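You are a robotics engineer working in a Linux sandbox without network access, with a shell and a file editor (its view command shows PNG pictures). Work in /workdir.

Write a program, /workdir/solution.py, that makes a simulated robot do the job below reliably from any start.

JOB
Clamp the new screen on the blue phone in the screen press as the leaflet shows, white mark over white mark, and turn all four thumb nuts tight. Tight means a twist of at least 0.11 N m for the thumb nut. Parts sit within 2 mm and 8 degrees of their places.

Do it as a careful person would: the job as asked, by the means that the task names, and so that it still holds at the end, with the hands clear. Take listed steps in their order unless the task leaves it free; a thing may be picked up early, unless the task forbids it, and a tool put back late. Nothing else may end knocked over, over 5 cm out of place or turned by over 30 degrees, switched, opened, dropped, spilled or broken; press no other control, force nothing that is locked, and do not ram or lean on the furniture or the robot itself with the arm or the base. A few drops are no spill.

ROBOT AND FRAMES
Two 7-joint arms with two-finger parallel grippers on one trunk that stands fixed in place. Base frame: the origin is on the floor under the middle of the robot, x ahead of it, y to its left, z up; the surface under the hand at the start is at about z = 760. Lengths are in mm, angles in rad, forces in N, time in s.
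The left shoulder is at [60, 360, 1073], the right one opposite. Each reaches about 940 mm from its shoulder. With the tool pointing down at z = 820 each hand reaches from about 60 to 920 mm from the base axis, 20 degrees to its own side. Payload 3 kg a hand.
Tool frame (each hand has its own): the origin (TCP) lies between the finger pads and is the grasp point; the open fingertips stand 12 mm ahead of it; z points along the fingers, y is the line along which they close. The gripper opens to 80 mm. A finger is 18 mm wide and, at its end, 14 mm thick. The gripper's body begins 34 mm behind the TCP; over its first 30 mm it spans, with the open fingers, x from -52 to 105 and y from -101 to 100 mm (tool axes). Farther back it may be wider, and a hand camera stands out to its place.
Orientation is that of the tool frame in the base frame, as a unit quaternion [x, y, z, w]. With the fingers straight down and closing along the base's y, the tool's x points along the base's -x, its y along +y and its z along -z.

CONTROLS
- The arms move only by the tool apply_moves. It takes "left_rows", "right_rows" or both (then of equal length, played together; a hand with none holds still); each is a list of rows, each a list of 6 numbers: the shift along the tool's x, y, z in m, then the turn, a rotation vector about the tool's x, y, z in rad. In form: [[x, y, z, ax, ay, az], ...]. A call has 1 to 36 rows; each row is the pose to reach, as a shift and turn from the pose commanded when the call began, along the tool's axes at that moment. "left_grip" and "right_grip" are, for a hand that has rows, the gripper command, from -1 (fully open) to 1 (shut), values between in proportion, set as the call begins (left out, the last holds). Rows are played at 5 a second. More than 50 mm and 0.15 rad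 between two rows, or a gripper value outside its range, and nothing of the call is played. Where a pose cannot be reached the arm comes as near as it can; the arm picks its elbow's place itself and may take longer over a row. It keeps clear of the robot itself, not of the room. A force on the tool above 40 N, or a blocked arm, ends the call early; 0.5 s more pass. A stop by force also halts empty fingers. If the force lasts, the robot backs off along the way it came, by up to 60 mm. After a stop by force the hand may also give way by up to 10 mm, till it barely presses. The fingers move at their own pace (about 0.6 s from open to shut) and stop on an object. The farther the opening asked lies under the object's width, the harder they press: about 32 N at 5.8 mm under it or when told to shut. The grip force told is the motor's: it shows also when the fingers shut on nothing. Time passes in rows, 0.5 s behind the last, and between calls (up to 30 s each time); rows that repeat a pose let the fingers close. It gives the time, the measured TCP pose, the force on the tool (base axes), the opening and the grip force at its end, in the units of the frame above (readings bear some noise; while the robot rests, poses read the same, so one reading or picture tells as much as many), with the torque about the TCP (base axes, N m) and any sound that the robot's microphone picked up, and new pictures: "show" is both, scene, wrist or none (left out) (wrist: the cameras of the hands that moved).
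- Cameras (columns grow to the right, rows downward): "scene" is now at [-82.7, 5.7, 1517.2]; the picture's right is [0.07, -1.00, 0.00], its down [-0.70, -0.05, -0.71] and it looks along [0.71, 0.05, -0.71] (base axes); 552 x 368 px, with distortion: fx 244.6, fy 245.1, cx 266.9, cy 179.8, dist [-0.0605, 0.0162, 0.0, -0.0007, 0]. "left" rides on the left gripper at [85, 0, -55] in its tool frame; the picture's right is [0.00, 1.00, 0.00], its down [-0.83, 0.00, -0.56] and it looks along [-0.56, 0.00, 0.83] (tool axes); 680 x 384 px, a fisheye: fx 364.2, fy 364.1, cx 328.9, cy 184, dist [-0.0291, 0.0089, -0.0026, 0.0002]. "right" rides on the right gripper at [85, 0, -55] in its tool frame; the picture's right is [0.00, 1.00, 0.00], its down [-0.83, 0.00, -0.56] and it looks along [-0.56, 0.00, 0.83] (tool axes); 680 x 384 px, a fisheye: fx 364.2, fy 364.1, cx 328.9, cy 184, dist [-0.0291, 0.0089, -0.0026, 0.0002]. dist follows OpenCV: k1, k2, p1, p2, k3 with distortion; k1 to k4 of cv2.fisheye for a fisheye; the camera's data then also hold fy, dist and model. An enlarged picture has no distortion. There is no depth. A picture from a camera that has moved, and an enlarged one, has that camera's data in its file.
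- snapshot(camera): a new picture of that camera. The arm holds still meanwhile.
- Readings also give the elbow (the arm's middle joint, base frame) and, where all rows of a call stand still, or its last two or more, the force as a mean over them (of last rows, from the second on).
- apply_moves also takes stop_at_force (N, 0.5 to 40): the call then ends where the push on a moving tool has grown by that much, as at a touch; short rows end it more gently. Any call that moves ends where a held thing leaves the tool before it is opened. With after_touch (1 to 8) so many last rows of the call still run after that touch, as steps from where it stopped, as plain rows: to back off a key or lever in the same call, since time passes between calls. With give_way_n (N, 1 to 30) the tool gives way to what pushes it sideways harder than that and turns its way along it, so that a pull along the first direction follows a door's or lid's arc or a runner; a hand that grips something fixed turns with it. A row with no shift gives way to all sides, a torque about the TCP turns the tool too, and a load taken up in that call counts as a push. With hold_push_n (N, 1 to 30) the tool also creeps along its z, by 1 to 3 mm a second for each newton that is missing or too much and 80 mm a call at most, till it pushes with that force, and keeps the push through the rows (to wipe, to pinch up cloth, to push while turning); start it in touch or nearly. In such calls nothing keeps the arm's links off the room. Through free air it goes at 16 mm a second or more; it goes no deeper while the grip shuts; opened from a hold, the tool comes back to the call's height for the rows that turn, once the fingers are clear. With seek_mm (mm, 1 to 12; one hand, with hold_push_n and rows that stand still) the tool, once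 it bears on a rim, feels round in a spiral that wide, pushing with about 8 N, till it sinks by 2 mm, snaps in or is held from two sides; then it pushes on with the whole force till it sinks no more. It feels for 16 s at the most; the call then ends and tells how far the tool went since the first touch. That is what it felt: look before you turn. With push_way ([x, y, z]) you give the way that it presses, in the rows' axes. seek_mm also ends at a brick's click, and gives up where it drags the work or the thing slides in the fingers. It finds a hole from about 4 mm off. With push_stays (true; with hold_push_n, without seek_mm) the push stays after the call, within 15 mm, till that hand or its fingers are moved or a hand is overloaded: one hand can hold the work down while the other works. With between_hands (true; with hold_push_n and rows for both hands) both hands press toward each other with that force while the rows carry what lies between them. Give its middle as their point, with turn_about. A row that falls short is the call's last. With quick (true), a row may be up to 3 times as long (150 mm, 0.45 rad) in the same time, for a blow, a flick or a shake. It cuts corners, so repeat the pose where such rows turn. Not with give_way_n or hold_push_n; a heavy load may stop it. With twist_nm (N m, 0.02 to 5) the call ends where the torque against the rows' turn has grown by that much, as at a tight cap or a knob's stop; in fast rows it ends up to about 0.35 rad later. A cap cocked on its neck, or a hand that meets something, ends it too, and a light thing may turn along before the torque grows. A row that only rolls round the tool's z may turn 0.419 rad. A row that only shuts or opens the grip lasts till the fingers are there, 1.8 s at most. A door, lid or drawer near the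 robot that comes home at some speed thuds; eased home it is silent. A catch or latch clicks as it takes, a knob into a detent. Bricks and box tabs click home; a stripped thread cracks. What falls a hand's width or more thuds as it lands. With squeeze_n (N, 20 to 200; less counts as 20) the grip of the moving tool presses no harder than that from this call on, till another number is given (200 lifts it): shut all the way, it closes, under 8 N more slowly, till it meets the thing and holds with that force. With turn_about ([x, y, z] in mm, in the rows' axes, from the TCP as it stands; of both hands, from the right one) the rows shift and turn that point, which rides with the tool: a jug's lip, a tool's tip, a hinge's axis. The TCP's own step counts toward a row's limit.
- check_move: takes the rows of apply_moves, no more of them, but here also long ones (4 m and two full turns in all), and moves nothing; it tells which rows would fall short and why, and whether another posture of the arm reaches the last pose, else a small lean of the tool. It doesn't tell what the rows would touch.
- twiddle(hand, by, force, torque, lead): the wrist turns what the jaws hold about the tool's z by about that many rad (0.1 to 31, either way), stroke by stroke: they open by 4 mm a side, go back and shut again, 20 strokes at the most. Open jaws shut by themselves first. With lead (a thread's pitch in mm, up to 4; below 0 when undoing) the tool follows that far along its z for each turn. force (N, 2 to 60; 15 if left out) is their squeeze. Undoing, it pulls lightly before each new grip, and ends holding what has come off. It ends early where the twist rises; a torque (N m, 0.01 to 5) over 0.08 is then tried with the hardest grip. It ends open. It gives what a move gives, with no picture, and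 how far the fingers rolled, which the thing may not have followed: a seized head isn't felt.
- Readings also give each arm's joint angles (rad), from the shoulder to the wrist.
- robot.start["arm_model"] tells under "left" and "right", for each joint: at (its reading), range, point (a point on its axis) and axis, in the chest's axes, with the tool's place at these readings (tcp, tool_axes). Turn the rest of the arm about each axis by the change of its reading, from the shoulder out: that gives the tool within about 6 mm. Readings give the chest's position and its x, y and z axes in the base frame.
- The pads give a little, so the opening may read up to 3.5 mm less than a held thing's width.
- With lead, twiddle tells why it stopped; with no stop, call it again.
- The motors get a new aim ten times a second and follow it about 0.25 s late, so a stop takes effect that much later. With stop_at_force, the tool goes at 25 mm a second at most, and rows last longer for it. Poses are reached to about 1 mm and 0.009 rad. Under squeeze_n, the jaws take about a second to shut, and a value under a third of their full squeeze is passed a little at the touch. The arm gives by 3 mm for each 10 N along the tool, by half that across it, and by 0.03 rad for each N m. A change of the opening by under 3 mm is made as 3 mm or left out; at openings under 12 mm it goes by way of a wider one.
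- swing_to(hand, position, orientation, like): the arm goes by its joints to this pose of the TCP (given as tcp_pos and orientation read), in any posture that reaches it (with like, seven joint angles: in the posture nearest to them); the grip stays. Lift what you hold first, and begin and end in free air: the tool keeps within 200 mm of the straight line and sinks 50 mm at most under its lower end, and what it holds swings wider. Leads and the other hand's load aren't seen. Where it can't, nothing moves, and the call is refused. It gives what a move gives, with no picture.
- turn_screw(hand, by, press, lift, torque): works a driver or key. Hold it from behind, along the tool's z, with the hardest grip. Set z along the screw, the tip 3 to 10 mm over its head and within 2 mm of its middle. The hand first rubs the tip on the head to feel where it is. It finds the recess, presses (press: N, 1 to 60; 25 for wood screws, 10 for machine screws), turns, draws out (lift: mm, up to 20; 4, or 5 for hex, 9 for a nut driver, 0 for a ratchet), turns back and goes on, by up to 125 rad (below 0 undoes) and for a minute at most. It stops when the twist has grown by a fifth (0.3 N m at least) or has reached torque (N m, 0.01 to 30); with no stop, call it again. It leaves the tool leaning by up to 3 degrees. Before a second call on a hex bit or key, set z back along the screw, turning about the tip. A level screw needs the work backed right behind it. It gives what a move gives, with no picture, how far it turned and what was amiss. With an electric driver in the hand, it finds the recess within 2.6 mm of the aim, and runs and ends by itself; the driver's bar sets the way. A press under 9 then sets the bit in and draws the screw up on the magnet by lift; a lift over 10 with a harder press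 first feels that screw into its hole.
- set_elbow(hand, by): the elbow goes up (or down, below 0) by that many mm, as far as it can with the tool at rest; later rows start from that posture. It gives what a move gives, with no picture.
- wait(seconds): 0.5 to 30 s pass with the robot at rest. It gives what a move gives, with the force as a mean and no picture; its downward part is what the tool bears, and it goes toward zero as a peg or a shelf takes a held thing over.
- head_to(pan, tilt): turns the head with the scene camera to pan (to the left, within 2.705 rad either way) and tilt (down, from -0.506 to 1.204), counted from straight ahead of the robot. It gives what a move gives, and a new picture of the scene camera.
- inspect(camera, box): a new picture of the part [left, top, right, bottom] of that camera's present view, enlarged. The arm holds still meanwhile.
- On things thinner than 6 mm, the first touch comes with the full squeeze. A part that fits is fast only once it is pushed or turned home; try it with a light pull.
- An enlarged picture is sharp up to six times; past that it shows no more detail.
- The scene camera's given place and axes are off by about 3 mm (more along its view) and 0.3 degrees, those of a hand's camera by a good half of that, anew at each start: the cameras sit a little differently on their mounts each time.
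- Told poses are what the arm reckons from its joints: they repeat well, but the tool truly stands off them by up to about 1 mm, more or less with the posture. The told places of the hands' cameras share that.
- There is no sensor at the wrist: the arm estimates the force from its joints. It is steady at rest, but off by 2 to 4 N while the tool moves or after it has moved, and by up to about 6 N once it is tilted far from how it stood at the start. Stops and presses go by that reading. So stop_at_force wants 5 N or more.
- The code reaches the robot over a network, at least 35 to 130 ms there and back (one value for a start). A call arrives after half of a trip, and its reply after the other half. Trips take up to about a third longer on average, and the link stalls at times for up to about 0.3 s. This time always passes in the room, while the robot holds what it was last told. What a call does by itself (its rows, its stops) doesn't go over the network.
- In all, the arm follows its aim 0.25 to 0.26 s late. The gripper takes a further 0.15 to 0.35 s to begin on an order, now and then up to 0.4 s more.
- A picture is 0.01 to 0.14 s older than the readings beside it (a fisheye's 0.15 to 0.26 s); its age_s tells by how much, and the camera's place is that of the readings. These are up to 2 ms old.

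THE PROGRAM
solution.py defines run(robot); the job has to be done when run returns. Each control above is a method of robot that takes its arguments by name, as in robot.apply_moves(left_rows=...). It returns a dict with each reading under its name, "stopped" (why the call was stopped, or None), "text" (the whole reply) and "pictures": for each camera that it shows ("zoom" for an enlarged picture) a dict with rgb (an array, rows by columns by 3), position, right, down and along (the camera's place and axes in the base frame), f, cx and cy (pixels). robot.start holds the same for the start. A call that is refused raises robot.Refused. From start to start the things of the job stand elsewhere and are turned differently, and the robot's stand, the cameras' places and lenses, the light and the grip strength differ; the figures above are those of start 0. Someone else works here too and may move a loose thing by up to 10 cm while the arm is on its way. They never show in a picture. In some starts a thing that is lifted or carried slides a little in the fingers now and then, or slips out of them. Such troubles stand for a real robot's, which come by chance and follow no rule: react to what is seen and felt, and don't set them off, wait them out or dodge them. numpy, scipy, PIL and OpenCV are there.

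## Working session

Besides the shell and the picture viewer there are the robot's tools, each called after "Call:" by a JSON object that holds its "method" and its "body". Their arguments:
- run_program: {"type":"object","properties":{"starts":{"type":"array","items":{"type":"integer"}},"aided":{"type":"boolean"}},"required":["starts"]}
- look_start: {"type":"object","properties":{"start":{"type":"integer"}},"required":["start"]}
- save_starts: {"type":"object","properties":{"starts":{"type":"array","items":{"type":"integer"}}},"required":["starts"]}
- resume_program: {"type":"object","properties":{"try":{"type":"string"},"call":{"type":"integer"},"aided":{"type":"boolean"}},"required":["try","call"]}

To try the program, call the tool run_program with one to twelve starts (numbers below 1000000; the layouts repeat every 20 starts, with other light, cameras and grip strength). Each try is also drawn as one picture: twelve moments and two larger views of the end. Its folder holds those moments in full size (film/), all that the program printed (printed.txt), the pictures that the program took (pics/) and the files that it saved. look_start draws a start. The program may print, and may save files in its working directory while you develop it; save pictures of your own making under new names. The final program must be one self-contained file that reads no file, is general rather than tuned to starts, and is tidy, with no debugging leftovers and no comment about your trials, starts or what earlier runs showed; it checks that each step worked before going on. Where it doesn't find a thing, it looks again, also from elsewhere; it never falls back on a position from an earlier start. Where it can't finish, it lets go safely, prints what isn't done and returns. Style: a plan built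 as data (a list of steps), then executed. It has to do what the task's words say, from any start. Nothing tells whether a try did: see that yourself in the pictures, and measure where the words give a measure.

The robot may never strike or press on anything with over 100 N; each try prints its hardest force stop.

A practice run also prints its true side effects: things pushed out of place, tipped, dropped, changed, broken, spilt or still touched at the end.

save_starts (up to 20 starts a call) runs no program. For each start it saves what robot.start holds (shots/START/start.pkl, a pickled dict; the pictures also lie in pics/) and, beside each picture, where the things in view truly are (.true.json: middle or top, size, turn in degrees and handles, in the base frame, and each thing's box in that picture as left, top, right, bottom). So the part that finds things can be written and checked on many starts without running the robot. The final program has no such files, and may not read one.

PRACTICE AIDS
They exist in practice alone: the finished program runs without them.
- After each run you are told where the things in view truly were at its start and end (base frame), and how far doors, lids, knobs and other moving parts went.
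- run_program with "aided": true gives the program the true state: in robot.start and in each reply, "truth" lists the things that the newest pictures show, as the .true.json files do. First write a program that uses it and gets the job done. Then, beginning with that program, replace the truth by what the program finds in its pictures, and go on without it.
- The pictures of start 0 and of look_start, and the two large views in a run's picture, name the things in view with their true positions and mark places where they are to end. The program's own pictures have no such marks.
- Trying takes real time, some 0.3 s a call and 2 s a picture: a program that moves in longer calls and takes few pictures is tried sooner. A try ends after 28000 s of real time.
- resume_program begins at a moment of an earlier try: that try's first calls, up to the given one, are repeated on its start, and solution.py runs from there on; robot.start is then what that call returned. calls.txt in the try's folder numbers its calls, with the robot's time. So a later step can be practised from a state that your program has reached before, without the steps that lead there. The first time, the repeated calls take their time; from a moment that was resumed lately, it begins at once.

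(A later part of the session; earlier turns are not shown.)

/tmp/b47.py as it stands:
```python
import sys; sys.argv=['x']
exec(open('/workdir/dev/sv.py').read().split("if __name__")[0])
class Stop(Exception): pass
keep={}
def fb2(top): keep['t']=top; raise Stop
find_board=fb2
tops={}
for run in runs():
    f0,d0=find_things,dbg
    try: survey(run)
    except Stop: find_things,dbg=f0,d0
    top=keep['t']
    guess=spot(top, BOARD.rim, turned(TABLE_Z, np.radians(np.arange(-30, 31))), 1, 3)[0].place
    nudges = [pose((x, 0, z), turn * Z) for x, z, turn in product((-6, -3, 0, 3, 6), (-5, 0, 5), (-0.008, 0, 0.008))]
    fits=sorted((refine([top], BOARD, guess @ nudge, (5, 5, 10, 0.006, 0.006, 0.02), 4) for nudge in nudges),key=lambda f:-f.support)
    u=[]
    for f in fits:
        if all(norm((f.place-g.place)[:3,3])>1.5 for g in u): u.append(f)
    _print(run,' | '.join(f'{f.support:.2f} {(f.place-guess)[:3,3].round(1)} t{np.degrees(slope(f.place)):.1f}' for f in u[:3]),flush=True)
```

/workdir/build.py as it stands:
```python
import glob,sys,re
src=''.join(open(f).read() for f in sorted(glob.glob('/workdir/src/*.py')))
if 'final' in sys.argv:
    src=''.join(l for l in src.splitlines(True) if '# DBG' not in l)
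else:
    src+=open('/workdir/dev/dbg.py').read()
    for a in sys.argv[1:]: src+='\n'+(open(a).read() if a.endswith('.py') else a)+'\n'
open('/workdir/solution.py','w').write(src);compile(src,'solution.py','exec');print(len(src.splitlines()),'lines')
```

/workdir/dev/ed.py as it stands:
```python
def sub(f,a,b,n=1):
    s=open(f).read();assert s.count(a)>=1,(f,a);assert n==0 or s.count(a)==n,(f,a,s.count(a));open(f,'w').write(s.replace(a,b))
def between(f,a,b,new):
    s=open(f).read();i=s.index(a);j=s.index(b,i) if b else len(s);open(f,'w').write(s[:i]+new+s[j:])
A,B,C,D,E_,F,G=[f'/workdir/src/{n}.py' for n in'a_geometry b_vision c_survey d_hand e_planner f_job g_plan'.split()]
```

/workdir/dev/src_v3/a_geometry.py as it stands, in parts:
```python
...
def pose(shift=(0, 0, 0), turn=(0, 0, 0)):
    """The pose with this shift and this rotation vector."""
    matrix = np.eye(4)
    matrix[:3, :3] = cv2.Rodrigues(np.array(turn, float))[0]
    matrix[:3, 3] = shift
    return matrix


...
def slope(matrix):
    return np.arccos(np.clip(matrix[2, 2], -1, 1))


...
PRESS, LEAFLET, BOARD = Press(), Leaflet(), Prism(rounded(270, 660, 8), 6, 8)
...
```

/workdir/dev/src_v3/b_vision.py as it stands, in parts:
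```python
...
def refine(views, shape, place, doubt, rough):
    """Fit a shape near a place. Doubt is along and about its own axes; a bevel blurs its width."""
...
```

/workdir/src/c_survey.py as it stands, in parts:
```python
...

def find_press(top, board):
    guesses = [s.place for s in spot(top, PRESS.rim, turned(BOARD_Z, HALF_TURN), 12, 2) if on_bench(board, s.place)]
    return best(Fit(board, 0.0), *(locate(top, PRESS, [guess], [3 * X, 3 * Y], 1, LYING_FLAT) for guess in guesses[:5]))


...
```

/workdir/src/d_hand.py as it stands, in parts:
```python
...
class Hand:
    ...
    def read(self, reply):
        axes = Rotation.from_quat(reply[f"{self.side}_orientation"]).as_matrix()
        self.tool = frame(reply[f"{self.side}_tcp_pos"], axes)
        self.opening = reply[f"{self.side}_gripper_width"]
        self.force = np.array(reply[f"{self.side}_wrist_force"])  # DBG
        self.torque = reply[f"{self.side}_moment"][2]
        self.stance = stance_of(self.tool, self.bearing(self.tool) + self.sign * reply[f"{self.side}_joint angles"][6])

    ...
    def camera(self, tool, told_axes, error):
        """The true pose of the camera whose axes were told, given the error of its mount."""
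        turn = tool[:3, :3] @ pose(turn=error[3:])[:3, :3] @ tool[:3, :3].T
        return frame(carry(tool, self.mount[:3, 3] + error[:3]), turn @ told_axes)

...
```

```bash
cd /workdir && python3 - <<'E'
exec(open('dev/ed.py').read())
between(C,"    nudges = [pose((x, 0, z)","def find_press",'''    sight = top.camera[:3, 3] - guess[:3, 3]
    nudges = product((-5, 0, 5), (-4, 0, 4), np.arange(-12, 13, 4), (-0.008, 0, 0.008))
    guesses = [pose((x, y, 0) + sight * z / sight[2]) @ guess @ pose(turn=turn * Z) for x, y, z, turn in nudges]
    fits = [refine([top], BOARD, guess, (5, 5, 10, 0.006, 0.006, 0.02), 4) for guess in guesses]
    return max(fits, key=lambda fit: fit.support - 6 * slope(fit.place))


''')
s=open('/tmp/b47.py').read()
i=s.index("    nudges =");j=s.index("    u=[]")
s=s[:i]+'''    sight = top.camera[:3, 3] - guess[:3, 3]
    nudges = product((-5, 0, 5), (-4, 0, 4), np.arange(-12, 13, 4), (-0.008, 0, 0.008))
    guesses = [pose((x, y, 0) + sight * z / sight[2]) @ guess @ pose(turn=turn * Z) for x, y, z, turn in nudges]
    fits = [refine([top], BOARD, guess, (5, 5, 10, 0.006, 0.006, 0.02), 4) for guess in guesses]
    fits.sort(key=lambda fit: -fit.support + 6 * slope(fit.place))
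'''+s[j:]
open('/tmp/b47.py','w').write(s)
E
python3 /tmp/b47.py
```

```text
024_start30 0.75 [ 0.8  1.3 -2.5] t0.3 | 0.68 [-2.4 -0.4  2.2] t0.6 | 0.64 [ 3.6 -1.3 -6.4] t0.3
024_start31 0.93 [-0.9  2.2  1.9] t0.2 | 0.88 [-4.5  0.2  6.2] t0.5 | 0.86 [-6.9  0.4  6.6] t0.4
026_start32 0.82 [ 2.  -0.2 -4. ] t0.2 | 0.73 [ 4.4  1.4 -6.8] t0.1 | 0.77 [-0.  -0.1 -3.8] t0.5
024_start33 0.82 [ 1.3  1.4 -1.6] t0.1 | 0.74 [-2.5 -0.4  3.3] t0.5 | 0.71 [ 4.8 -1.6 -6.2] t0.4
024_start34 0.95 [ 1.3 -0.5 -0.8] t0.1 | 0.88 [-2.5 -2.4  3.3] t0.2 | 0.87 [-3.7 -3.   4.6] t0.3
024_start35 0.81 [-4.2 -0.6  6. ] t0.4 | 0.69 [-0.9 -0.9  5.2] t0.5 | 0.73 [ 1.3  4.2 -0.3] t0.9
024_start36 0.92 [-1.5 -0.8 -0.3] t0.1 | 0.86 [ 2.1 -2.2 -4.2] t0.3 | 0.86 [-5.6 -3.6  4.2] t0.4
024_start37 0.82 [-0.1  1.5  1.3] t0.2 | 0.81 [-4.1 -0.8  6.1] t0.2 | 0.69 [ 3.5 -0.6 -2.9] t0.5
024_start38 0.88 [-0.7  0.1  2.7] t0.3 | 0.81 [-5.  -3.2  7.9] t0.2 | 0.80 [ 3.   2.8 -1.6] t0.6
026_start39 0.75 [-9.7 -3.6  9.5] t0.4 | 0.68 [-11.3  -3.6   8.3] t0.9 | 0.60 [-3.2 -7.2 -0.5] t0.2
026_start40 0.86 [-0.4 -0.6 -0.1] t0.4 | 0.84 [-4.9 -3.1  4.4] t0.4 | 0.80 [-5.   1.4  4.6] t0.4
026_start41 0.82 [ 5.6  0.6 -5.4] t0.2 | 0.75 [ 1.5 -2.3 -0.4] t0.4 | 0.72 [ 11.4  -2.  -12.2] t0.6
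026_start42 0.85 [ 2.   1.6 -3.3] t0.2 | 0.82 [-1.7 -0.6  1.5] t0.5 | 0.75 [ 6.9 -1.9 -9.7] t0.5
026_start43 0.92 [1.5 0.2 0.3] t0.1 | 0.85 [-3.4 -2.4  5.4] t0.3 | 0.85 [-6.1 -2.4  5.9] t0.4
026_start44 0.82 [ 1.4 -0.3 -1.2] t0.3 | 0.82 [-2.8 -3.2  3.5] t0.5 | 0.72 [ 4.5 -1.5 -4.6] t0.2
026_start45 0.86 [-1.4 -0.8  0. ] t0.1 | 0.78 [-4.9 -3.4  4.3] t0.3 | 0.81 [ 4.7 -3.3 -7.1] t0.7
026_start46 0.88 [ 2.2 -0.2 -4.1] t0.3 | 0.81 [-1.3 -2.2  0. ] t0.2 | 0.81 [ 5.5 -2.2 -8. ] t0.5
026_start47 0.80 [-8.3 -9.8  8. ] t0.3 | 0.71 [-10.6  -8.9  11.1] t0.1 | 0.68 [-12.   -8.5  12.8] t0.3
026_start48 0.81 [-1.5  1.7  2.5] t0.2 | 0.77 [-5.4 -1.2  7.1] t0.5 | 0.75 [ 5.6 -1.2 -5.9] t0.6
026_start49 0.65 [ 0.6 -0.2 -2.5] t0.2 | 0.56 [-2.9 -3.9  3.7] t0.1 | 0.55 [-3.   1.7  3.9] t0.1
039_start50 0.75 [0.9 1.5 0.2] t0.2 | 0.69 [-2.5 -0.5  4.9] t0.4 | 0.65 [-2.3  4.2  4.7] t0.3
039_start51 0.83 [-1.9  0.3  2.8] t0.4 | 0.75 [-5.5  2.3  7.1] t0.4 | 0.75 [ 1.3  2.1 -1. ] t0.7
039_start52 0.92 [ 1.6  1.3 -2.4] t0.2 | 0.87 [-4.5 -0.9  2.6] t0.3 | 0.83 [ 5.1  3.8 -6.7] t0.3
039_start53 0.82 [ 1.   0.2 -0.3] t0.1 | 0.74 [-2.8 -1.6  4.6] t0.4 | 0.70 [-2.7  3.1  4.4] t0.4
039_start54 0.92 [1.6 0.2 0.7] t0.1 | 0.88 [-2.8 -2.1  5.5] t0.3 | 0.86 [-2.4  2.4  5.1] t0.3
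039_start55 0.96 [-2.2  0.6  2.6] t0.1 | 0.86 [ 3.   5.3 -3.6] t0.6 | 0.86 [ 4.2 -1.4 -5.1] t0.7
039_start56 0.92 [-0.1 -1.1 -5. ] t0.2 | 0.87 [-3.8 -3.7 -0.8] t0.4 | 0.85 [-4.   0.3 -0.6] t0.5
039_start57 0.93 [ 2.9  0.2 -3.1] t0.2 | 0.90 [ 0.5  0.1 -2.8] t0.7 | 0.85 [-4.5 -2.5  3.3] t0.3
039_start58 0.94 [ 4.4 -0.1 -5.8] t0.2 | 0.84 [-2.7 -3.4  0.3] t0.1 | 0.87 [ 1.8 -0.  -5.1] t0.6
039_start59 0.86 [ 7.1  0.5 -6.2] t0.1 | 0.76 [10.  -1.  -9.4] t0.1 | 0.80 [ 2.7 -2.1 -1.3] t0.5
039_start60 0.85 [-6.8 -0.1  7.9] t0.2 | 0.77 [-2.4 -2.1  3.4] t0.4 | 0.76 [-4.  -1.4  5.1] t0.3
039_start61 0.94 [-1.1 -2.1  3.1] t0.2 | 0.87 [-6.  -5.5  8.8] t0.3 | 0.83 [-5.2 -0.4  7.8] t0.3
```

```bash
cd /workdir && python3 build.py && python3 dev/sv.py 026_start47 039_start56 039_start59
```

```text
1659 lines
026_start47 (0.8, 0.85) board [-60.6   0.5] -0.1 leaflet [83.2 40.3] -0.1 {} 10.5
039_start56 (0.92, 0.94) board [-60.8  -0.3] 0.3 leaflet [83.  40.3] 0.3 {} 11.1
039_start59 (0.86, 0.89) board [-60.7  -0.1] 0.2 leaflet [82.8 40.3] 0.2 {} 10.5
```

Call:
{"method": "run_program", "body": {"starts": [56,59,60,53,50,51,62,63,64,65,66,67]}}

```text
start 56: the program ran to its end; ended at 2924 s after 2062 calls; force stops 1, the hardest at 40 N; side effects: none; picture: runs/040_start56/film.png
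truly, at the start (base frame, mm): bed pad middle [691.0, 285.0, 775.0], turned -90.0 degrees; screenless phone middle [605.0, 285.0, 771.0], turned -90.0 degrees; new screen middle [519.0, 285.0, 775.0], turned -90.0 degrees; cushion pad middle [691.0, -105.0, 775.0], turned -90.0 degrees; press plate middle [605.0, -105.0, 770.0], turned -90.0 degrees; clamp bar middle [691.0, 414.0, 771.0], turned 73.0 degrees; clamp bar middle [526.0, -217.0, 771.0], turned 170.0 degrees; thick washer middle [576.0, 70.0, 769.0], turned 11.0 degrees; thick washer middle [467.0, 17.0, 768.0], turned 2.0 degrees; thick washer middle [542.0, 164.0, 769.0], turned 162.0 degrees; thick washer middle [722.0, -252.0, 763.0], turned -79.0 degrees; thumb nut middle [522.0, -99.0, 773.0], turned -126.0 degrees; thumb nut middle [462.0, 124.0, 768.0], turned -15.0 degrees; thumb nut middle [520.0, -32.0, 773.0], turned -86.0 degrees; thumb nut middle [560.0, 9.0, 773.0], turned -90.0 degrees; job board middle [605.0, 90.0, 766.0], turned -90.0 degrees
truly, at the end (base frame, mm): bed pad middle [663.0, 94.0, 784.0], turned -92.0 degrees; screenless phone middle [662.0, 94.0, 790.0], turned -91.0 degrees; new screen middle [662.0, 94.0, 795.0], turned -91.0 degrees; cushion pad middle [662.0, 94.0, 799.0], turned -92.0 degrees; press plate middle [662.0, 94.0, 806.0], turned -92.0 degrees; clamp bar middle [661.0, 54.0, 815.0], turned 87.0 degrees; clamp bar middle [664.0, 133.0, 815.0], turned 88.0 degrees; thick washer middle [704.0, 51.0, 823.0], turned 34.0 degrees; thick washer middle [618.0, 56.0, 823.0], turned 0.0 degrees; thick washer middle [707.0, 133.0, 823.0], turned 111.0 degrees; thick washer middle [620.0, 134.0, 823.0], turned 56.0 degrees; thumb nut middle [621.0, 135.0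, 833.0], turned -130.0 degrees; thumb nut middle [707.0, 132.0, 833.0], turned -41.0 degrees; thumb nut middle [618.0, 55.0, 833.0], turned -13.0 degrees; thumb nut middle [704.0, 52.0, 833.0], turned -82.0 degrees; picture frame strut middle [675.0, -576.0, 798.0], turned to 0.0 degrees (shut -88.0, open 0.0)
truly, parts that move: picture frame strut turns from -88 (shut) to 0 (open) degrees: 0 at the start, 0 to 0 on the way, 0 at the end
Setback: the right arm was stopped: stopped in row 7 (right hand): the held thing left the tool; the commanded pose is now the measured one.
Setback: the left arm was stopped: stopped in row 2 (left hand): the held thing left the tool; the commanded pose is now the measured one.
Setback: the green cushion pad has slipped out of the fingers.
Setback: the press plate is not where it was.
Setback: the press plate does not go into its seat.
Setback: the left arm was stopped: stopped in row 2 (left hand): the held thing left the tool; the commanded pose is now the measured one.
Setback: the left arm was stopped: stopped in row 2 (left hand): the held thing left the tool; the commanded pose is now the measured one.
Setback: the thumb nuts do not stay tight.
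Setback: the thumb nuts do not stay tight.
Not done: tighten the nuts crosswise, and the 0 steps after it.

start 59: the program ran to its end; ended at 1699 s after 951 calls; force stops 0; side effects: none; picture: runs/040_start59/film.png
truly, at the start (base frame, mm): bed pad middle [691.0, 235.0, 775.0], turned -90.0 degrees; screenless phone middle [605.0, 235.0, 771.0], turned -90.0 degrees; new screen middle [519.0, 235.0, 775.0], turned -90.0 degrees; cushion pad middle [691.0, -155.0, 775.0], turned -90.0 degrees; press plate middle [605.0, -155.0, 770.0], turned -90.0 degrees; clamp bar middle [649.0, 353.0, 771.0], turned -89.0 degrees; clamp bar middle [689.0, -302.0, 770.0], turned 8.0 degrees; thick washer middle [537.0, -82.0, 769.0], turned 155.0 degrees; thick washer middle [467.0, 266.0, 768.0], turned 89.0 degrees; thick washer middle [503.0, 106.0, 769.0], turned 107.0 degrees; thick washer middle [458.0, -111.0, 763.0], turned -168.0 degrees; thumb nut middle [473.0, -70.0, 773.0], turned -149.0 degrees; thumb nut middle [538.0, -182.0, 773.0], turned 10.0 degrees; thumb nut middle [519.0, -282.0, 773.0], turned 52.0 degrees; thumb nut middle [564.0, 4.0, 773.0], turned 71.0 degrees; leaflet middle [845.0, 80.0, 893.0], turned -90.0 degrees
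truly, at the end (base frame, mm): bed pad middle [667.0, 40.0, 784.0], turned -90.0 degrees; screenless phone middle [667.0, 41.0, 790.0], turned -90.0 degrees; new screen middle [667.0, 41.0, 795.0], turned -90.0 degrees; cushion pad middle [668.0, 40.0, 799.0], turned -90.0 degrees; press plate middle [668.0, 40.0, 806.0], turned -90.0 degrees; clamp bar middle [668.0, 80.0, 815.0], turned -90.0 degrees; clamp bar middle [668.0, 0.0, 814.0], turned -90.0 degrees; thick washer middle [625.0, 80.0, 823.0], turned 46.0 degrees; thick washer middle [711.0, 80.0, 823.0], turned -30.0 degrees; thick washer middle [624.0, -1.0, 823.0], turned 79.0 degrees; thick washer middle [710.0, 0.0, 822.0], turned 154.0 degrees; thumb nut middle [710.0, 80.0, 833.0], turned -150.0 degrees; thumb nut middle [624.0, 80.0, 833.0], turned 0.0 degrees; thumb nut middle [710.0, 0.0, 832.0], turned -148.0 degrees; thumb nut middle [624.0, 0.0, 833.0], turned 24.0 degrees; picture frame strut middle [675.0, -626.0, 798.0], turned to 0.0 degrees (shut -88.0, open 0.0)
truly, parts that move: picture frame strut turns from -88 (shut) to 0 (open) degrees: 0 at the start, 0 to 0 on the way, 0 at the end
Setback: the fingers missed the clamp bar.
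The screen is clamped and all four nuts are tight.

start 60: the program ran to its end; ended at 3045 s after 2289 calls; force stops 0; side effects: none; picture: runs/040_start60/film.png
truly, at the start (base frame, mm): bed pad middle [741.0, 235.0, 775.0], turned -90.0 degrees; screenless phone middle [655.0, 235.0, 771.0], turned -90.0 degrees; new screen middle [569.0, 235.0, 775.0], turned -90.0 degrees; cushion pad middle [741.0, -155.0, 775.0], turned -90.0 degrees; press plate middle [655.0, -155.0, 770.0], turned -90.0 degrees; clamp bar middle [687.0, 375.0, 770.0], turned -84.0 degrees; clamp bar middle [714.0, -294.0, 771.0], turned -39.0 degrees; thick washer middle [529.0, -115.0, 769.0], turned -17.0 degrees; thick washer middle [606.0, -9.0, 769.0], turned 14.0 degrees; thick washer middle [581.0, -103.0, 769.0], turned 162.0 degrees; thick washer middle [524.0, 123.0, 769.0], turned -81.0 degrees; thumb nut middle [510.0, 232.0, 768.0], turned 8.0 degrees; thumb nut middle [510.0, 306.0, 768.0], turned -180.0 degrees; thumb nut middle [589.0, -165.0, 773.0], turned 59.0 degrees; thumb nut middle [533.0, -62.0, 773.0], turned 36.0 degrees; job board middle [655.0, 40.0, 766.0], turned -90.0 degrees
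truly, at the end (base frame, mm): bed pad middle [714.0, 44.0, 784.0], turned -89.0 degrees; screenless phone middle [714.0, 44.0, 790.0], turned -89.0 degrees; new screen middle [714.0, 44.0, 795.0], turned -90.0 degrees; cushion pad middle [713.0, 44.0, 799.0], turned -89.0 degrees; press plate middle [713.0, 44.0, 806.0], turned -89.0 degrees; clamp bar middle [714.0, 83.0, 815.0], turned -90.0 degrees; clamp bar middle [714.0, 3.0, 815.0], turned -90.0 degrees; thick washer middle [757.0, 4.0, 823.0], turned -17.0 degrees; thick washer middle [670.0, 2.0, 823.0], turned 20.0 degrees; thick washer middle [669.0, 82.0, 823.0], turned -74.0 degrees; thick washer middle [757.0, 84.0, 823.0], turned 106.0 degrees; thumb nut middle [671.0, 3.0, 833.0], turned 54.0 degrees; thumb nut middle [756.0, 84.0, 833.0], turned -177.0 degrees; thumb nut middle [757.0, 4.0, 833.0], turned 59.0 degrees; thumb nut middle [670.0, 83.0, 833.0], turned 38.0 degrees
truly, parts that move: picture frame strut turns from -88 (shut) to 0 (open) degrees: 0 at the start, 0 to 0 on the way, 0 at the end
Setback: the thumb nut does not go into its seat.
Setback: the thumb nuts do not stay tight.
Setback: the thumb nuts do not stay tight.
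Not done: tighten the nuts crosswise, and the 0 steps after it.

start 53: the program ran to its end; ended at 463 s after 300 calls; force stops 0; side effects: none; picture: runs/040_start53/film.png
truly, at the start (base frame, mm): bed pad middle [591.0, 135.0, 775.0], turned -90.0 degrees; screenless phone middle [505.0, 135.0, 771.0], turned -90.0 degrees; new screen middle [419.0, 135.0, 775.0], turned -90.0 degrees; cushion pad middle [591.0, -255.0, 775.0], turned -90.0 degrees; press plate middle [397.0, -237.0, 770.0], turned 99.0 degrees; clamp bar middle [507.0, 245.0, 771.0], turned -98.0 degrees; clamp bar middle [596.0, -391.0, 771.0], turned -3.0 degrees; thick washer middle [416.0, 248.0, 769.0], turned -162.0 degrees; thick washer middle [430.0, 35.0, 769.0], turned 18.0 degrees; thick washer middle [483.0, 14.0, 769.0], turned -112.0 degrees; thick washer middle [647.0, -274.0, 766.0], turned 1.0 degrees; thumb nut middle [472.0, -238.0, 773.0], turned -170.0 degrees; thumb nut middle [496.0, -325.0, 773.0], turned -6.0 degrees; thumb nut middle [521.0, -249.0, 773.0], turned -154.0 degrees; thumb nut middle [411.0, -368.0, 773.0], turned -141.0 degrees; job board middle [505.0, -60.0, 766.0], turned -90.0 degrees
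truly, at the end (base frame, mm): bed pad middle [567.0, -60.0, 784.0], turned -90.0 degrees; screenless phone middle [567.0, -60.0, 792.0], turned -90.0 degrees; new screen middle [568.0, -59.0, 797.0], turned -90.0 degrees; cushion pad middle [567.0, -60.0, 801.0], turned -90.0 degrees; press plate middle [567.0, -59.0, 808.0], turned 90.0 degrees; clamp bar middle [567.0, -100.0, 816.0], turned -90.0 degrees; clamp bar middle [603.0, -399.0, 774.0], turned -90.0 degrees; thick washer middle [416.0, 248.0, 769.0], turned -162.0 degrees; thick washer middle [430.0, 35.0, 769.0], turned 18.0 degrees; thick washer middle [483.0, 14.0, 769.0], turned -112.0 degrees; thick washer middle [648.0, -274.0, 766.0], turned 1.0 degrees; thumb nut middle [472.0, -238.0, 773.0], turned -170.0 degrees; thumb nut middle [496.0, -325.0, 773.0], turned -6.0 degrees; thumb nut middle [521.0, -249.0, 773.0], turned -154.0 degrees; thumb nut middle [411.0, -368.0, 773.0], turned -141.0 degrees; picture frame strut middle [575.0, -726.0, 798.0], turned to 0.0 degrees (shut -88.0, open 0.0)
truly, parts that move: picture frame strut turns from -88 (shut) to 0 (open) degrees: 0 at the start, 0 to 0 on the way, 0 at the end
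Setback: the right arm was stopped: stopped in row 4 (right hand): the held thing left the tool; the commanded pose is now the measured one.
Setback: the clamp bar is not where it was.
Setback: the clamp bar is not where it was.
Setback: the clamp bar is not where it was.
Setback: the clamp bar is not where it was.
Setback: the clamp bar is not where it was.
Not done: lay the left bar, and the 17 steps after it.

start 50: the program ran to its end; ended at 1781 s after 964 calls; force stops 0; side effects: none; picture: runs/040_start50/film.png
truly, at the start (base frame, mm): bed pad middle [541.0, 135.0, 775.0], turned -90.0 degrees; screenless phone middle [455.0, 135.0, 771.0], turned -90.0 degrees; new screen middle [369.0, 135.0, 775.0], turned -90.0 degrees; cushion pad middle [541.0, -255.0, 775.0], turned -90.0 degrees; press plate middle [332.0, -279.0, 770.0], turned -99.0 degrees; clamp bar middle [450.0, 283.0, 769.0], turned -56.0 degrees; clamp bar middle [577.0, -387.0, 771.0], turned -143.0 degrees; thick washer middle [323.0, -70.0, 769.0], turned -111.0 degrees; thick washer middle [386.0, -38.0, 769.0], turned 13.0 degrees; thick washer middle [409.0, -216.0, 769.0], turned 136.0 degrees; thick washer middle [472.0, -403.0, 763.0], turned 162.0 degrees; thumb nut middle [410.0, 21.0, 773.0], turned -90.0 degrees; thumb nut middle [422.0, -259.0, 773.0], turned 144.0 degrees; thumb nut middle [410.0, -87.0, 773.0], turned -90.0 degrees; thumb nut middle [312.0, 1.0, 769.0], turned -73.0 degrees; leaflet middle [695.0, -20.0, 893.0], turned -90.0 degrees
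truly, at the end (base frame, mm): bed pad middle [517.0, -61.0, 784.0], turned -90.0 degrees; screenless phone middle [517.0, -60.0, 790.0], turned -91.0 degrees; new screen middle [517.0, -60.0, 795.0], turned -91.0 degrees; cushion pad middle [516.0, -61.0, 799.0], turned -90.0 degrees; press plate middle [516.0, -61.0, 806.0], turned -91.0 degrees; clamp bar middle [517.0, -21.0, 815.0], turned -91.0 degrees; clamp bar middle [516.0, -101.0, 815.0], turned -91.0 degrees; thick washer middle [560.0, -22.0, 823.0], turned 25.0 degrees; thick washer middle [474.0, -100.0, 823.0], turned 11.0 degrees; thick washer middle [559.0, -102.0, 823.0], turned 134.0 degrees; thick washer middle [473.0, -21.0, 822.0], turned 156.0 degrees; thumb nut middle [474.0, -20.0, 832.0], turned 98.0 degrees; thumb nut middle [560.0, -21.0, 833.0], turned 156.0 degrees; thumb nut middle [559.0, -101.0, 833.0], turned -99.0 degrees; thumb nut middle [473.0, -100.0, 833.0], turned -53.0 degrees; picture frame strut middle [525.0, -726.0, 798.0], turned to 0.0 degrees (shut -88.0, open 0.0)
truly, parts that move: picture frame strut turns from -88 (shut) to 0 (open) degrees: 0 at the start, 0 to 0 on the way, 0 at the end
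Setback: the fingers missed the thumb nut.
The screen is clamped and all four nuts are tight.

start 51: the program ran to its end; ended at 2014 s after 1279 calls; force stops 0; side effects: none; picture: runs/040_start51/film.png
truly, at the start (base frame, mm): bed pad middle [641.0, 185.0, 775.0], turned -90.0 degrees; screenless phone middle [555.0, 185.0, 771.0], turned -90.0 degrees; new screen middle [469.0, 185.0, 775.0], turned -90.0 degrees; cushion pad middle [641.0, -205.0, 775.0], turned -90.0 degrees; press plate middle [555.0, -205.0, 770.0], turned -90.0 degrees; clamp bar middle [575.0, 292.0, 771.0], turned -90.0 degrees; clamp bar middle [497.0, -324.0, 771.0], turned -84.0 degrees; thick washer middle [433.0, -190.0, 769.0], turned 139.0 degrees; thick washer middle [576.0, 331.0, 763.0], turned -81.0 degrees; thick washer middle [447.0, -141.0, 769.0], turned 118.0 degrees; thick washer middle [429.0, 74.0, 769.0], turned -64.0 degrees; thumb nut middle [464.0, -14.0, 773.0], turned -62.0 degrees; thumb nut middle [469.0, 304.0, 773.0], turned 55.0 degrees; thumb nut middle [408.0, -24.0, 768.0], turned -109.0 degrees; thumb nut middle [414.0, -237.0, 770.0], turned -60.0 degrees; leaflet middle [795.0, 30.0, 893.0], turned -90.0 degrees
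truly, at the end (base frame, mm): bed pad middle [615.0, -9.0, 784.0], turned -90.0 degrees; screenless phone middle [614.0, -9.0, 790.0], turned -90.0 degrees; new screen middle [614.0, -9.0, 795.0], turned -90.0 degrees; cushion pad middle [614.0, -8.0, 799.0], turned -90.0 degrees; press plate middle [615.0, -9.0, 806.0], turned -90.0 degrees; clamp bar middle [615.0, 32.0, 815.0], turned -90.0 degrees; clamp bar middle [615.0, -49.0, 815.0], turned -90.0 degrees; thick washer middle [657.0, -50.0, 823.0], turned 3.0 degrees; thick washer middle [571.0, -48.0, 823.0], turned -78.0 degrees; thick washer middle [571.0, 33.0, 823.0], turned 125.0 degrees; thick washer middle [659.0, 32.0, 823.0], turned -62.0 degrees; thumb nut middle [658.0, -49.0, 833.0], turned -54.0 degrees; thumb nut middle [572.0, 31.0, 833.0], turned 68.0 degrees; thumb nut middle [572.0, -49.0, 833.0], turned -111.0 degrees; thumb nut middle [658.0, 31.0, 833.0], turned -113.0 degrees; picture frame strut middle [625.0, -676.0, 798.0], turned to 0.0 degrees (shut -88.0, open 0.0)
truly, parts that move: picture frame strut turns from -88 (shut) to 0 (open) degrees: 0 at the start, 0 to 0 on the way, 0 at the end
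Setback: the clamp bar is not where it was.
Setback: the thumb nuts do not stay tight.
Setback: the thumb nuts do not stay tight.
Not done: tighten the nuts crosswise, and the 0 steps after it.

start 62: the program ran to its end; ended at 1731 s after 995 calls; force stops 0; side effects: none; picture: runs/040_start62/film.png
truly, at the start (base frame, mm): bed pad middle [591.0, 185.0, 775.0], turned -90.0 degrees; screenless phone middle [505.0, 185.0, 771.0], turned -90.0 degrees; new screen middle [419.0, 185.0, 775.0], turned -90.0 degrees; cushion pad middle [591.0, -205.0, 775.0], turned -90.0 degrees; press plate middle [505.0, -205.0, 770.0], turned -90.0 degrees; clamp bar middle [525.0, 292.0, 771.0], turned -90.0 degrees; clamp bar middle [584.0, -331.0, 771.0], turned 57.0 degrees; thick washer middle [363.0, -53.0, 766.0], turned 112.0 degrees; thick washer middle [366.0, 15.0, 767.0], turned -109.0 degrees; thick washer middle [440.0, 302.0, 769.0], turned 166.0 degrees; thick washer middle [441.0, -128.0, 769.0], turned 171.0 degrees; thumb nut middle [410.0, -86.0, 773.0], turned 1.0 degrees; thumb nut middle [462.0, -41.0, 773.0], turned 113.0 degrees; thumb nut middle [378.0, -173.0, 773.0], turned 147.0 degrees; thumb nut middle [500.0, -305.0, 773.0], turned 2.0 degrees; suction cup middle [750.0, 290.0, 781.0], turned 90.0 degrees
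truly, at the end (base frame, mm): bed pad middle [566.0, -10.0, 784.0], turned -91.0 degrees; screenless phone middle [565.0, -10.0, 790.0], turned -91.0 degrees; new screen middle [565.0, -10.0, 795.0], turned -90.0 degrees; cushion pad middle [566.0, -10.0, 799.0], turned -91.0 degrees; press plate middle [566.0, -10.0, 806.0], turned -91.0 degrees; clamp bar middle [567.0, 31.0, 815.0], turned -90.0 degrees; clamp bar middle [566.0, -49.0, 815.0], turned 89.0 degrees; thick washer middle [608.0, -51.0, 823.0], turned 104.0 degrees; thick washer middle [522.0, -49.0, 823.0], turned -130.0 degrees; thick washer middle [609.0, 30.0, 823.0], turned -160.0 degrees; thick washer middle [524.0, 31.0, 823.0], turned 167.0 degrees; thumb nut middle [609.0, 30.0, 833.0], turned -1.0 degrees; thumb nut middle [522.0, -49.0, 833.0], turned 119.0 degrees; thumb nut middle [608.0, -50.0, 833.0], turned 157.0 degrees; thumb nut middle [523.0, 31.0, 833.0], turned -1.0 degrees; picture frame strut middle [575.0, -676.0, 798.0], turned to 0.0 degrees (shut -88.0, open 0.0)
truly, parts that move: picture frame strut turns from -88 (shut) to 0 (open) degrees: 0 at the start, 0 to 0 on the way, 0 at the end
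Setback: the left arm was stopped: stopped in row 8 (left hand): the held thing left the tool; the commanded pose is now the measured one.
The screen is clamped and all four nuts are tight.

start 63: the program ran to its end; ended at 1561 s after 864 calls; force stops 0; side effects: none; picture: runs/040_start63/film.png
truly, at the start (base frame, mm): bed pad middle [741.0, 235.0, 775.0], turned -90.0 degrees; screenless phone middle [655.0, 235.0, 771.0], turned -90.0 degrees; new screen middle [569.0, 235.0, 775.0], turned -90.0 degrees; cushion pad middle [741.0, -155.0, 775.0], turned -90.0 degrees; press plate middle [655.0, -155.0, 770.0], turned -90.0 degrees; clamp bar middle [572.0, 350.0, 771.0], turned 66.0 degrees; clamp bar middle [586.0, -267.0, 771.0], turned -78.0 degrees; thick washer middle [731.0, 380.0, 763.0], turned 29.0 degrees; thick washer middle [507.0, 173.0, 763.0], turned -8.0 degrees; thick washer middle [625.0, -58.0, 769.0], turned 20.0 degrees; thick washer middle [506.0, 83.0, 763.0], turned 45.0 degrees; thumb nut middle [553.0, -98.0, 773.0], turned -149.0 degrees; thumb nut middle [563.0, -48.0, 773.0], turned 147.0 degrees; thumb nut middle [585.0, 80.0, 773.0], turned 103.0 degrees; thumb nut middle [525.0, -186.0, 773.0], turned 103.0 degrees; job board middle [655.0, 40.0, 766.0], turned -90.0 degrees
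truly, at the end (base frame, mm): bed pad middle [717.0, 40.0, 784.0], turned -89.0 degrees; screenless phone middle [717.0, 41.0, 791.0], turned -90.0 degrees; new screen middle [718.0, 41.0, 796.0], turned -90.0 degrees; cushion pad middle [716.0, 41.0, 800.0], turned -90.0 degrees; press plate middle [717.0, 40.0, 806.0], turned -90.0 degrees; clamp bar middle [717.0, 80.0, 815.0], turned 89.0 degrees; clamp bar middle [717.0, -1.0, 815.0], turned -90.0 degrees; thick washer middle [760.0, 0.0, 823.0], turned -114.0 degrees; thick washer middle [759.0, 80.0, 823.0], turned 37.0 degrees; thick washer middle [673.0, 80.0, 823.0], turned 13.0 degrees; thick washer middle [674.0, 1.0, 823.0], turned 18.0 degrees; thumb nut middle [760.0, 0.0, 833.0], turned -69.0 degrees; thumb nut middle [674.0, 0.0, 833.0], turned 157.0 degrees; thumb nut middle [760.0, 80.0, 833.0], turned 91.0 degrees; thumb nut middle [674.0, 80.0, 833.0], turned 99.0 degrees
Setback: the left arm was stopped: stopped in row 2 (left hand): the held thing left the tool; the commanded pose is now the measured one.
The screen is clamped and all four nuts are tight.

start 64: the program ran to its end; ended at 586 s after 423 calls; force stops 0; side effects: sp nut is still touched; picture: runs/040_start64/film.png
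truly, at the start (base frame, mm): bed pad middle [691.0, 285.0, 775.0], turned -90.0 degrees; screenless phone middle [605.0, 285.0, 771.0], turned -90.0 degrees; new screen middle [519.0, 285.0, 775.0], turned -90.0 degrees; cushion pad middle [691.0, -105.0, 775.0], turned -90.0 degrees; press plate middle [605.0, -105.0, 770.0], turned -90.0 degrees; clamp bar middle [602.0, 424.0, 771.0], turned 50.0 degrees; clamp bar middle [685.0, -226.0, 771.0], turned 78.0 degrees; thick washer middle [476.0, 163.0, 769.0], turned -170.0 degrees; thick washer middle [564.0, 142.0, 769.0], turned -58.0 degrees; thick washer middle [570.0, 99.0, 769.0], turned 81.0 degrees; thick washer middle [483.0, -28.0, 769.0], turned 6.0 degrees; thumb nut middle [462.0, 19.0, 769.0], turned 25.0 degrees; thumb nut middle [506.0, -106.0, 773.0], turned 37.0 degrees; thumb nut middle [514.0, 139.0, 773.0], turned -169.0 degrees; thumb nut middle [519.0, 59.0, 773.0], turned 40.0 degrees; screen press middle [667.0, 90.0, 801.0], turned -90.0 degrees
truly, at the end (base frame, mm): bed pad middle [667.0, 90.0, 784.0], turned -90.0 degrees; screenless phone middle [667.0, 91.0, 792.0], turned -90.0 degrees; new screen middle [667.0, 90.0, 797.0], turned -90.0 degrees; cushion pad middle [667.0, 90.0, 801.0], turned -90.0 degrees; press plate middle [667.0, 90.0, 808.0], turned -90.0 degrees; clamp bar middle [667.0, 50.0, 817.0], turned 90.0 degrees; clamp bar middle [667.0, 131.0, 817.0], turned 90.0 degrees; thick washer middle [710.0, 130.0, 824.0], turned -169.0 degrees; thick washer middle [625.0, 50.0, 826.0], turned -58.0 degrees; thick washer middle [623.0, 130.0, 825.0], turned 83.0 degrees; thick washer middle [709.0, 50.0, 824.0], turned 30.0 degrees; thumb nut middle [452.0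, 161.0, 957.0], turned 82.0 degrees; thumb nut middle [506.0, -106.0, 773.0], turned 37.0 degrees; thumb nut middle [710.0, 130.0, 839.0], turned -176.0 degrees; thumb nut middle [519.0, 59.0, 773.0], turned 40.0 degrees; job board middle [605.0, 90.0, 766.0], turned -90.0 degrees
truly, parts that move: picture frame strut turns from -88 (shut) to 0 (open) degrees: 0 at the start, 0 to 0 on the way, 0 at the end
Setback: the right arm was stopped: stopped in row 2 (right hand): the held thing left the tool; the commanded pose is now the measured one.
Setback: the fingers find no room at the press plate.
Setback: the fingers missed the washer.
Setback: the left arm was stopped: the pose is out of reach.
Setback: the left arm was stopped: the pose is out of reach.
Setback: the left arm was stopped: the pose is out of reach.
Setback: the left arm was stopped: the pose is out of reach.
Setback: the left arm was stopped: the pose is out of reach.
Not done: set the near right nut on its stud, and the 11 steps after it.
Setback: the left arm was stopped: the pose is out of reach.

start 65: the program ran to its end; ended at 348 s after 260 calls; force stops 0; side effects: none; picture: runs/040_start65/film.png
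truly, at the start (base frame, mm): bed pad middle [641.0, 285.0, 775.0], turned -90.0 degrees; screenless phone middle [555.0, 285.0, 771.0], turned -90.0 degrees; new screen middle [469.0, 285.0, 775.0], turned -90.0 degrees; cushion pad middle [641.0, -105.0, 775.0], turned -90.0 degrees; press plate middle [555.0, -105.0, 770.0], turned -90.0 degrees; clamp bar middle [527.0, 413.0, 771.0], turned -45.0 degrees; clamp bar middle [560.0, -232.0, 771.0], turned 51.0 degrees; thick washer middle [417.0, 373.0, 767.0], turned 22.0 degrees; thick washer middle [428.0, 81.0, 769.0], turned 149.0 degrees; thick washer middle [407.0, 176.0, 763.0], turned -162.0 degrees; thick washer middle [481.0, -76.0, 769.0], turned -28.0 degrees; thumb nut middle [666.0, 417.0, 773.0], turned -156.0 degrees; thumb nut middle [412.0, -111.0, 769.0], turned 93.0 degrees; thumb nut middle [412.0, 263.0, 768.0], turned 154.0 degrees; thumb nut middle [452.0, -188.0, 773.0], turned -69.0 degrees; screen press middle [617.0, 90.0, 801.0], turned -90.0 degrees
truly, at the end (base frame, mm): bed pad middle [617.0, 90.0, 784.0], turned -90.0 degrees; screenless phone middle [617.0, 90.0, 792.0], turned -90.0 degrees; new screen middle [618.0, 90.0, 797.0], turned -90.0 degrees; cushion pad middle [617.0, 90.0, 801.0], turned -90.0 degrees; press plate middle [617.0, 90.0, 808.0], turned -90.0 degrees; clamp bar middle [616.0, 50.0, 816.0], turned -90.0 degrees; clamp bar middle [618.0, 131.0, 817.0], turned 90.0 degrees; thick washer middle [417.0, 374.0, 767.0], turned 27.0 degrees; thick washer middle [428.0, 81.0, 769.0], turned 149.0 degrees; thick washer middle [659.0, 130.0, 826.0], turned -158.0 degrees; thick washer middle [481.0, -76.0, 769.0], turned -28.0 degrees; thumb nut middle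 [666.0, 417.0, 773.0], turned -156.0 degrees; thumb nut middle [412.0, -111.0, 769.0], turned 93.0 degrees; thumb nut middle [412.0, 263.0, 768.0], turned 155.0 degrees; thumb nut middle [452.0, -188.0, 773.0], turned -69.0 degrees; picture frame strut middle [625.0, -576.0, 798.0], turned to 0.0 degrees (shut -88.0, open 0.0)
truly, parts that move: picture frame strut turns from -88 (shut) to 0 (open) degrees: 0 at the start, 0 to 0 on the way, 0 at the end
Setback: the left arm was stopped: stopped in row 8 (left hand): the held thing left the tool; the commanded pose is now the measured one.
Setback: the fingers met something on the way to the washer.
Setback: the left arm was stopped: the pose is out of reach.
Setback: the left arm was stopped: the pose is out of reach.
Setback: the left arm was stopped: the pose is out of reach.
Setback: the left arm was stopped: the pose is out of reach.
Not done: lay the near right washer, and the 15 steps after it.
Setback: the left arm was stopped: the pose is out of reach.

start 66: the program ran to its end; ended at 1589 s after 905 calls; force stops 0; side effects: none; picture: runs/040_start66/film.png
truly, at the start (base frame, mm): bed pad middle [641.0, 185.0, 775.0], turned -90.0 degrees; screenless phone middle [555.0, 185.0, 771.0], turned -90.0 degrees; new screen middle [469.0, 185.0, 775.0], turned -90.0 degrees; cushion pad middle [641.0, -205.0, 775.0], turned -90.0 degrees; press plate middle [555.0, -205.0, 770.0], turned -90.0 degrees; clamp bar middle [616.0, 317.0, 771.0], turned 100.0 degrees; clamp bar middle [458.0, -263.0, 771.0], turned -91.0 degrees; thick washer middle [538.0, -32.0, 769.0], turned 6.0 degrees; thick washer middle [426.0, -185.0, 769.0], turned -169.0 degrees; thick washer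 middle [406.0, 64.0, 763.0], turned 52.0 degrees; thick washer middle [567.0, -320.0, 769.0], turned 163.0 degrees; thumb nut middle [409.0, 149.0, 768.0], turned 6.0 degrees; thumb nut middle [414.0, -141.0, 770.0], turned 94.0 degrees; thumb nut middle [430.0, -223.0, 773.0], turned 172.0 degrees; thumb nut middle [478.0, -44.0, 773.0], turned 87.0 degrees; leaflet middle [795.0, 30.0, 893.0], turned -90.0 degrees
truly, at the end (base frame, mm): bed pad middle [617.0, -9.0, 784.0], turned -90.0 degrees; screenless phone middle [617.0, -8.0, 790.0], turned -90.0 degrees; new screen middle [617.0, -8.0, 795.0], turned -91.0 degrees; cushion pad middle [617.0, -8.0, 800.0], turned -90.0 degrees; press plate middle [617.0, -9.0, 806.0], turned -90.0 degrees; clamp bar middle [617.0, 31.0, 815.0], turned 90.0 degrees; clamp bar middle [616.0, -49.0, 815.0], turned -90.0 degrees; thick washer middle [574.0, 31.0, 823.0], turned 5.0 degrees; thick washer middle [574.0, -49.0, 823.0], turned -108.0 degrees; thick washer middle [660.0, 32.0, 823.0], turned 51.0 degrees; thick washer middle [660.0, -48.0, 823.0], turned -178.0 degrees; thumb nut middle [574.0, 31.0, 833.0], turned 1.0 degrees; thumb nut middle [574.0, -49.0, 833.0], turned 90.0 degrees; thumb nut middle [660.0, 31.0, 833.0], turned -139.0 degrees; thumb nut middle [660.0, -49.0, 833.0], turned 90.0 degrees; picture frame strut middle [625.0, -676.0, 798.0], turned to 0.0 degrees (shut -88.0, open 0.0)
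truly, parts that move: picture frame strut turns from -88 (shut) to 0 (open) degrees: 0 at the start, 0 to 0 on the way, 0 at the end
The screen is clamped and all four nuts are tight.

start 67: the program ran to its end; ended at 1651 s after 982 calls; force stops 0; side effects: none; picture: runs/040_start67/film.png
truly, at the start (base frame, mm): bed pad middle [591.0, 335.0, 775.0], turned -90.0 degrees; screenless phone middle [505.0, 335.0, 771.0], turned -90.0 degrees; new screen middle [419.0, 335.0, 775.0], turned -90.0 degrees; cushion pad middle [591.0, -55.0, 775.0], turned -90.0 degrees; press plate middle [405.0, 75.0, 770.0], turned 132.0 degrees; clamp bar middle [525.0, 442.0, 771.0], turned -90.0 degrees; clamp bar middle [604.0, -186.0, 771.0], turned 63.0 degrees; thick washer middle [446.0, -31.0, 769.0], turned -26.0 degrees; thick washer middle [413.0, 213.0, 769.0], turned -96.0 degrees; thick washer middle [396.0, -52.0, 769.0], turned 61.0 degrees; thick washer middle [359.0, 263.0, 763.0], turned 120.0 degrees; thumb nut middle [509.0, 482.0, 768.0], turned -107.0 degrees; thumb nut middle [432.0, 450.0, 773.0], turned 68.0 degrees; thumb nut middle [364.0, 215.0, 770.0], turned 131.0 degrees; thumb nut middle [416.0, -129.0, 773.0], turned -72.0 degrees; job board middle [505.0, 140.0, 766.0], turned -90.0 degrees
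truly, at the end (base frame, mm): bed pad middle [567.0, 140.0, 784.0], turned -90.0 degrees; screenless phone middle [566.0, 140.0, 790.0], turned -90.0 degrees; new screen middle [566.0, 140.0, 795.0], turned -90.0 degrees; cushion pad middle [567.0, 140.0, 799.0], turned -90.0 degrees; press plate middle [566.0, 140.0, 806.0], turned 90.0 degrees; clamp bar middle [567.0, 100.0, 815.0], turned -90.0 degrees; clamp bar middle [567.0, 180.0, 815.0], turned 90.0 degrees; thick washer middle [609.0, 100.0, 823.0], turned -26.0 degrees; thick washer middle [609.0, 180.0, 823.0], turned 54.0 degrees; thick washer middle [524.0, 100.0, 823.0], turned 61.0 degrees; thick washer middle [524.0, 180.0, 822.0], turned 121.0 degrees; thumb nut middle [610.0, 100.0, 833.0], turned -59.0 degrees; thumb nut middle [610.0, 180.0, 833.0], turned 39.0 degrees; thumb nut middle [524.0, 180.0, 832.0], turned 0.0 degrees; thumb nut middle [524.0, 100.0, 833.0], turned -58.0 degrees; picture frame strut middle [575.0, -526.0, 798.0], turned to 0.0 degrees (shut -88.0, open 0.0)
truly, parts that move: picture frame strut turns from -88 (shut) to 0 (open) degrees: 0 at the start, 0 to 0 on the way, 0 at the end
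Setback: the left arm was stopped: stopped in row 2 (left hand): the held thing left the tool; the commanded pose is now the measured one.
Setback: the thumb nut is not where it was.
Setback: the thumb nut is not where it was.
The screen is clamped and all four nuts are tight.
```

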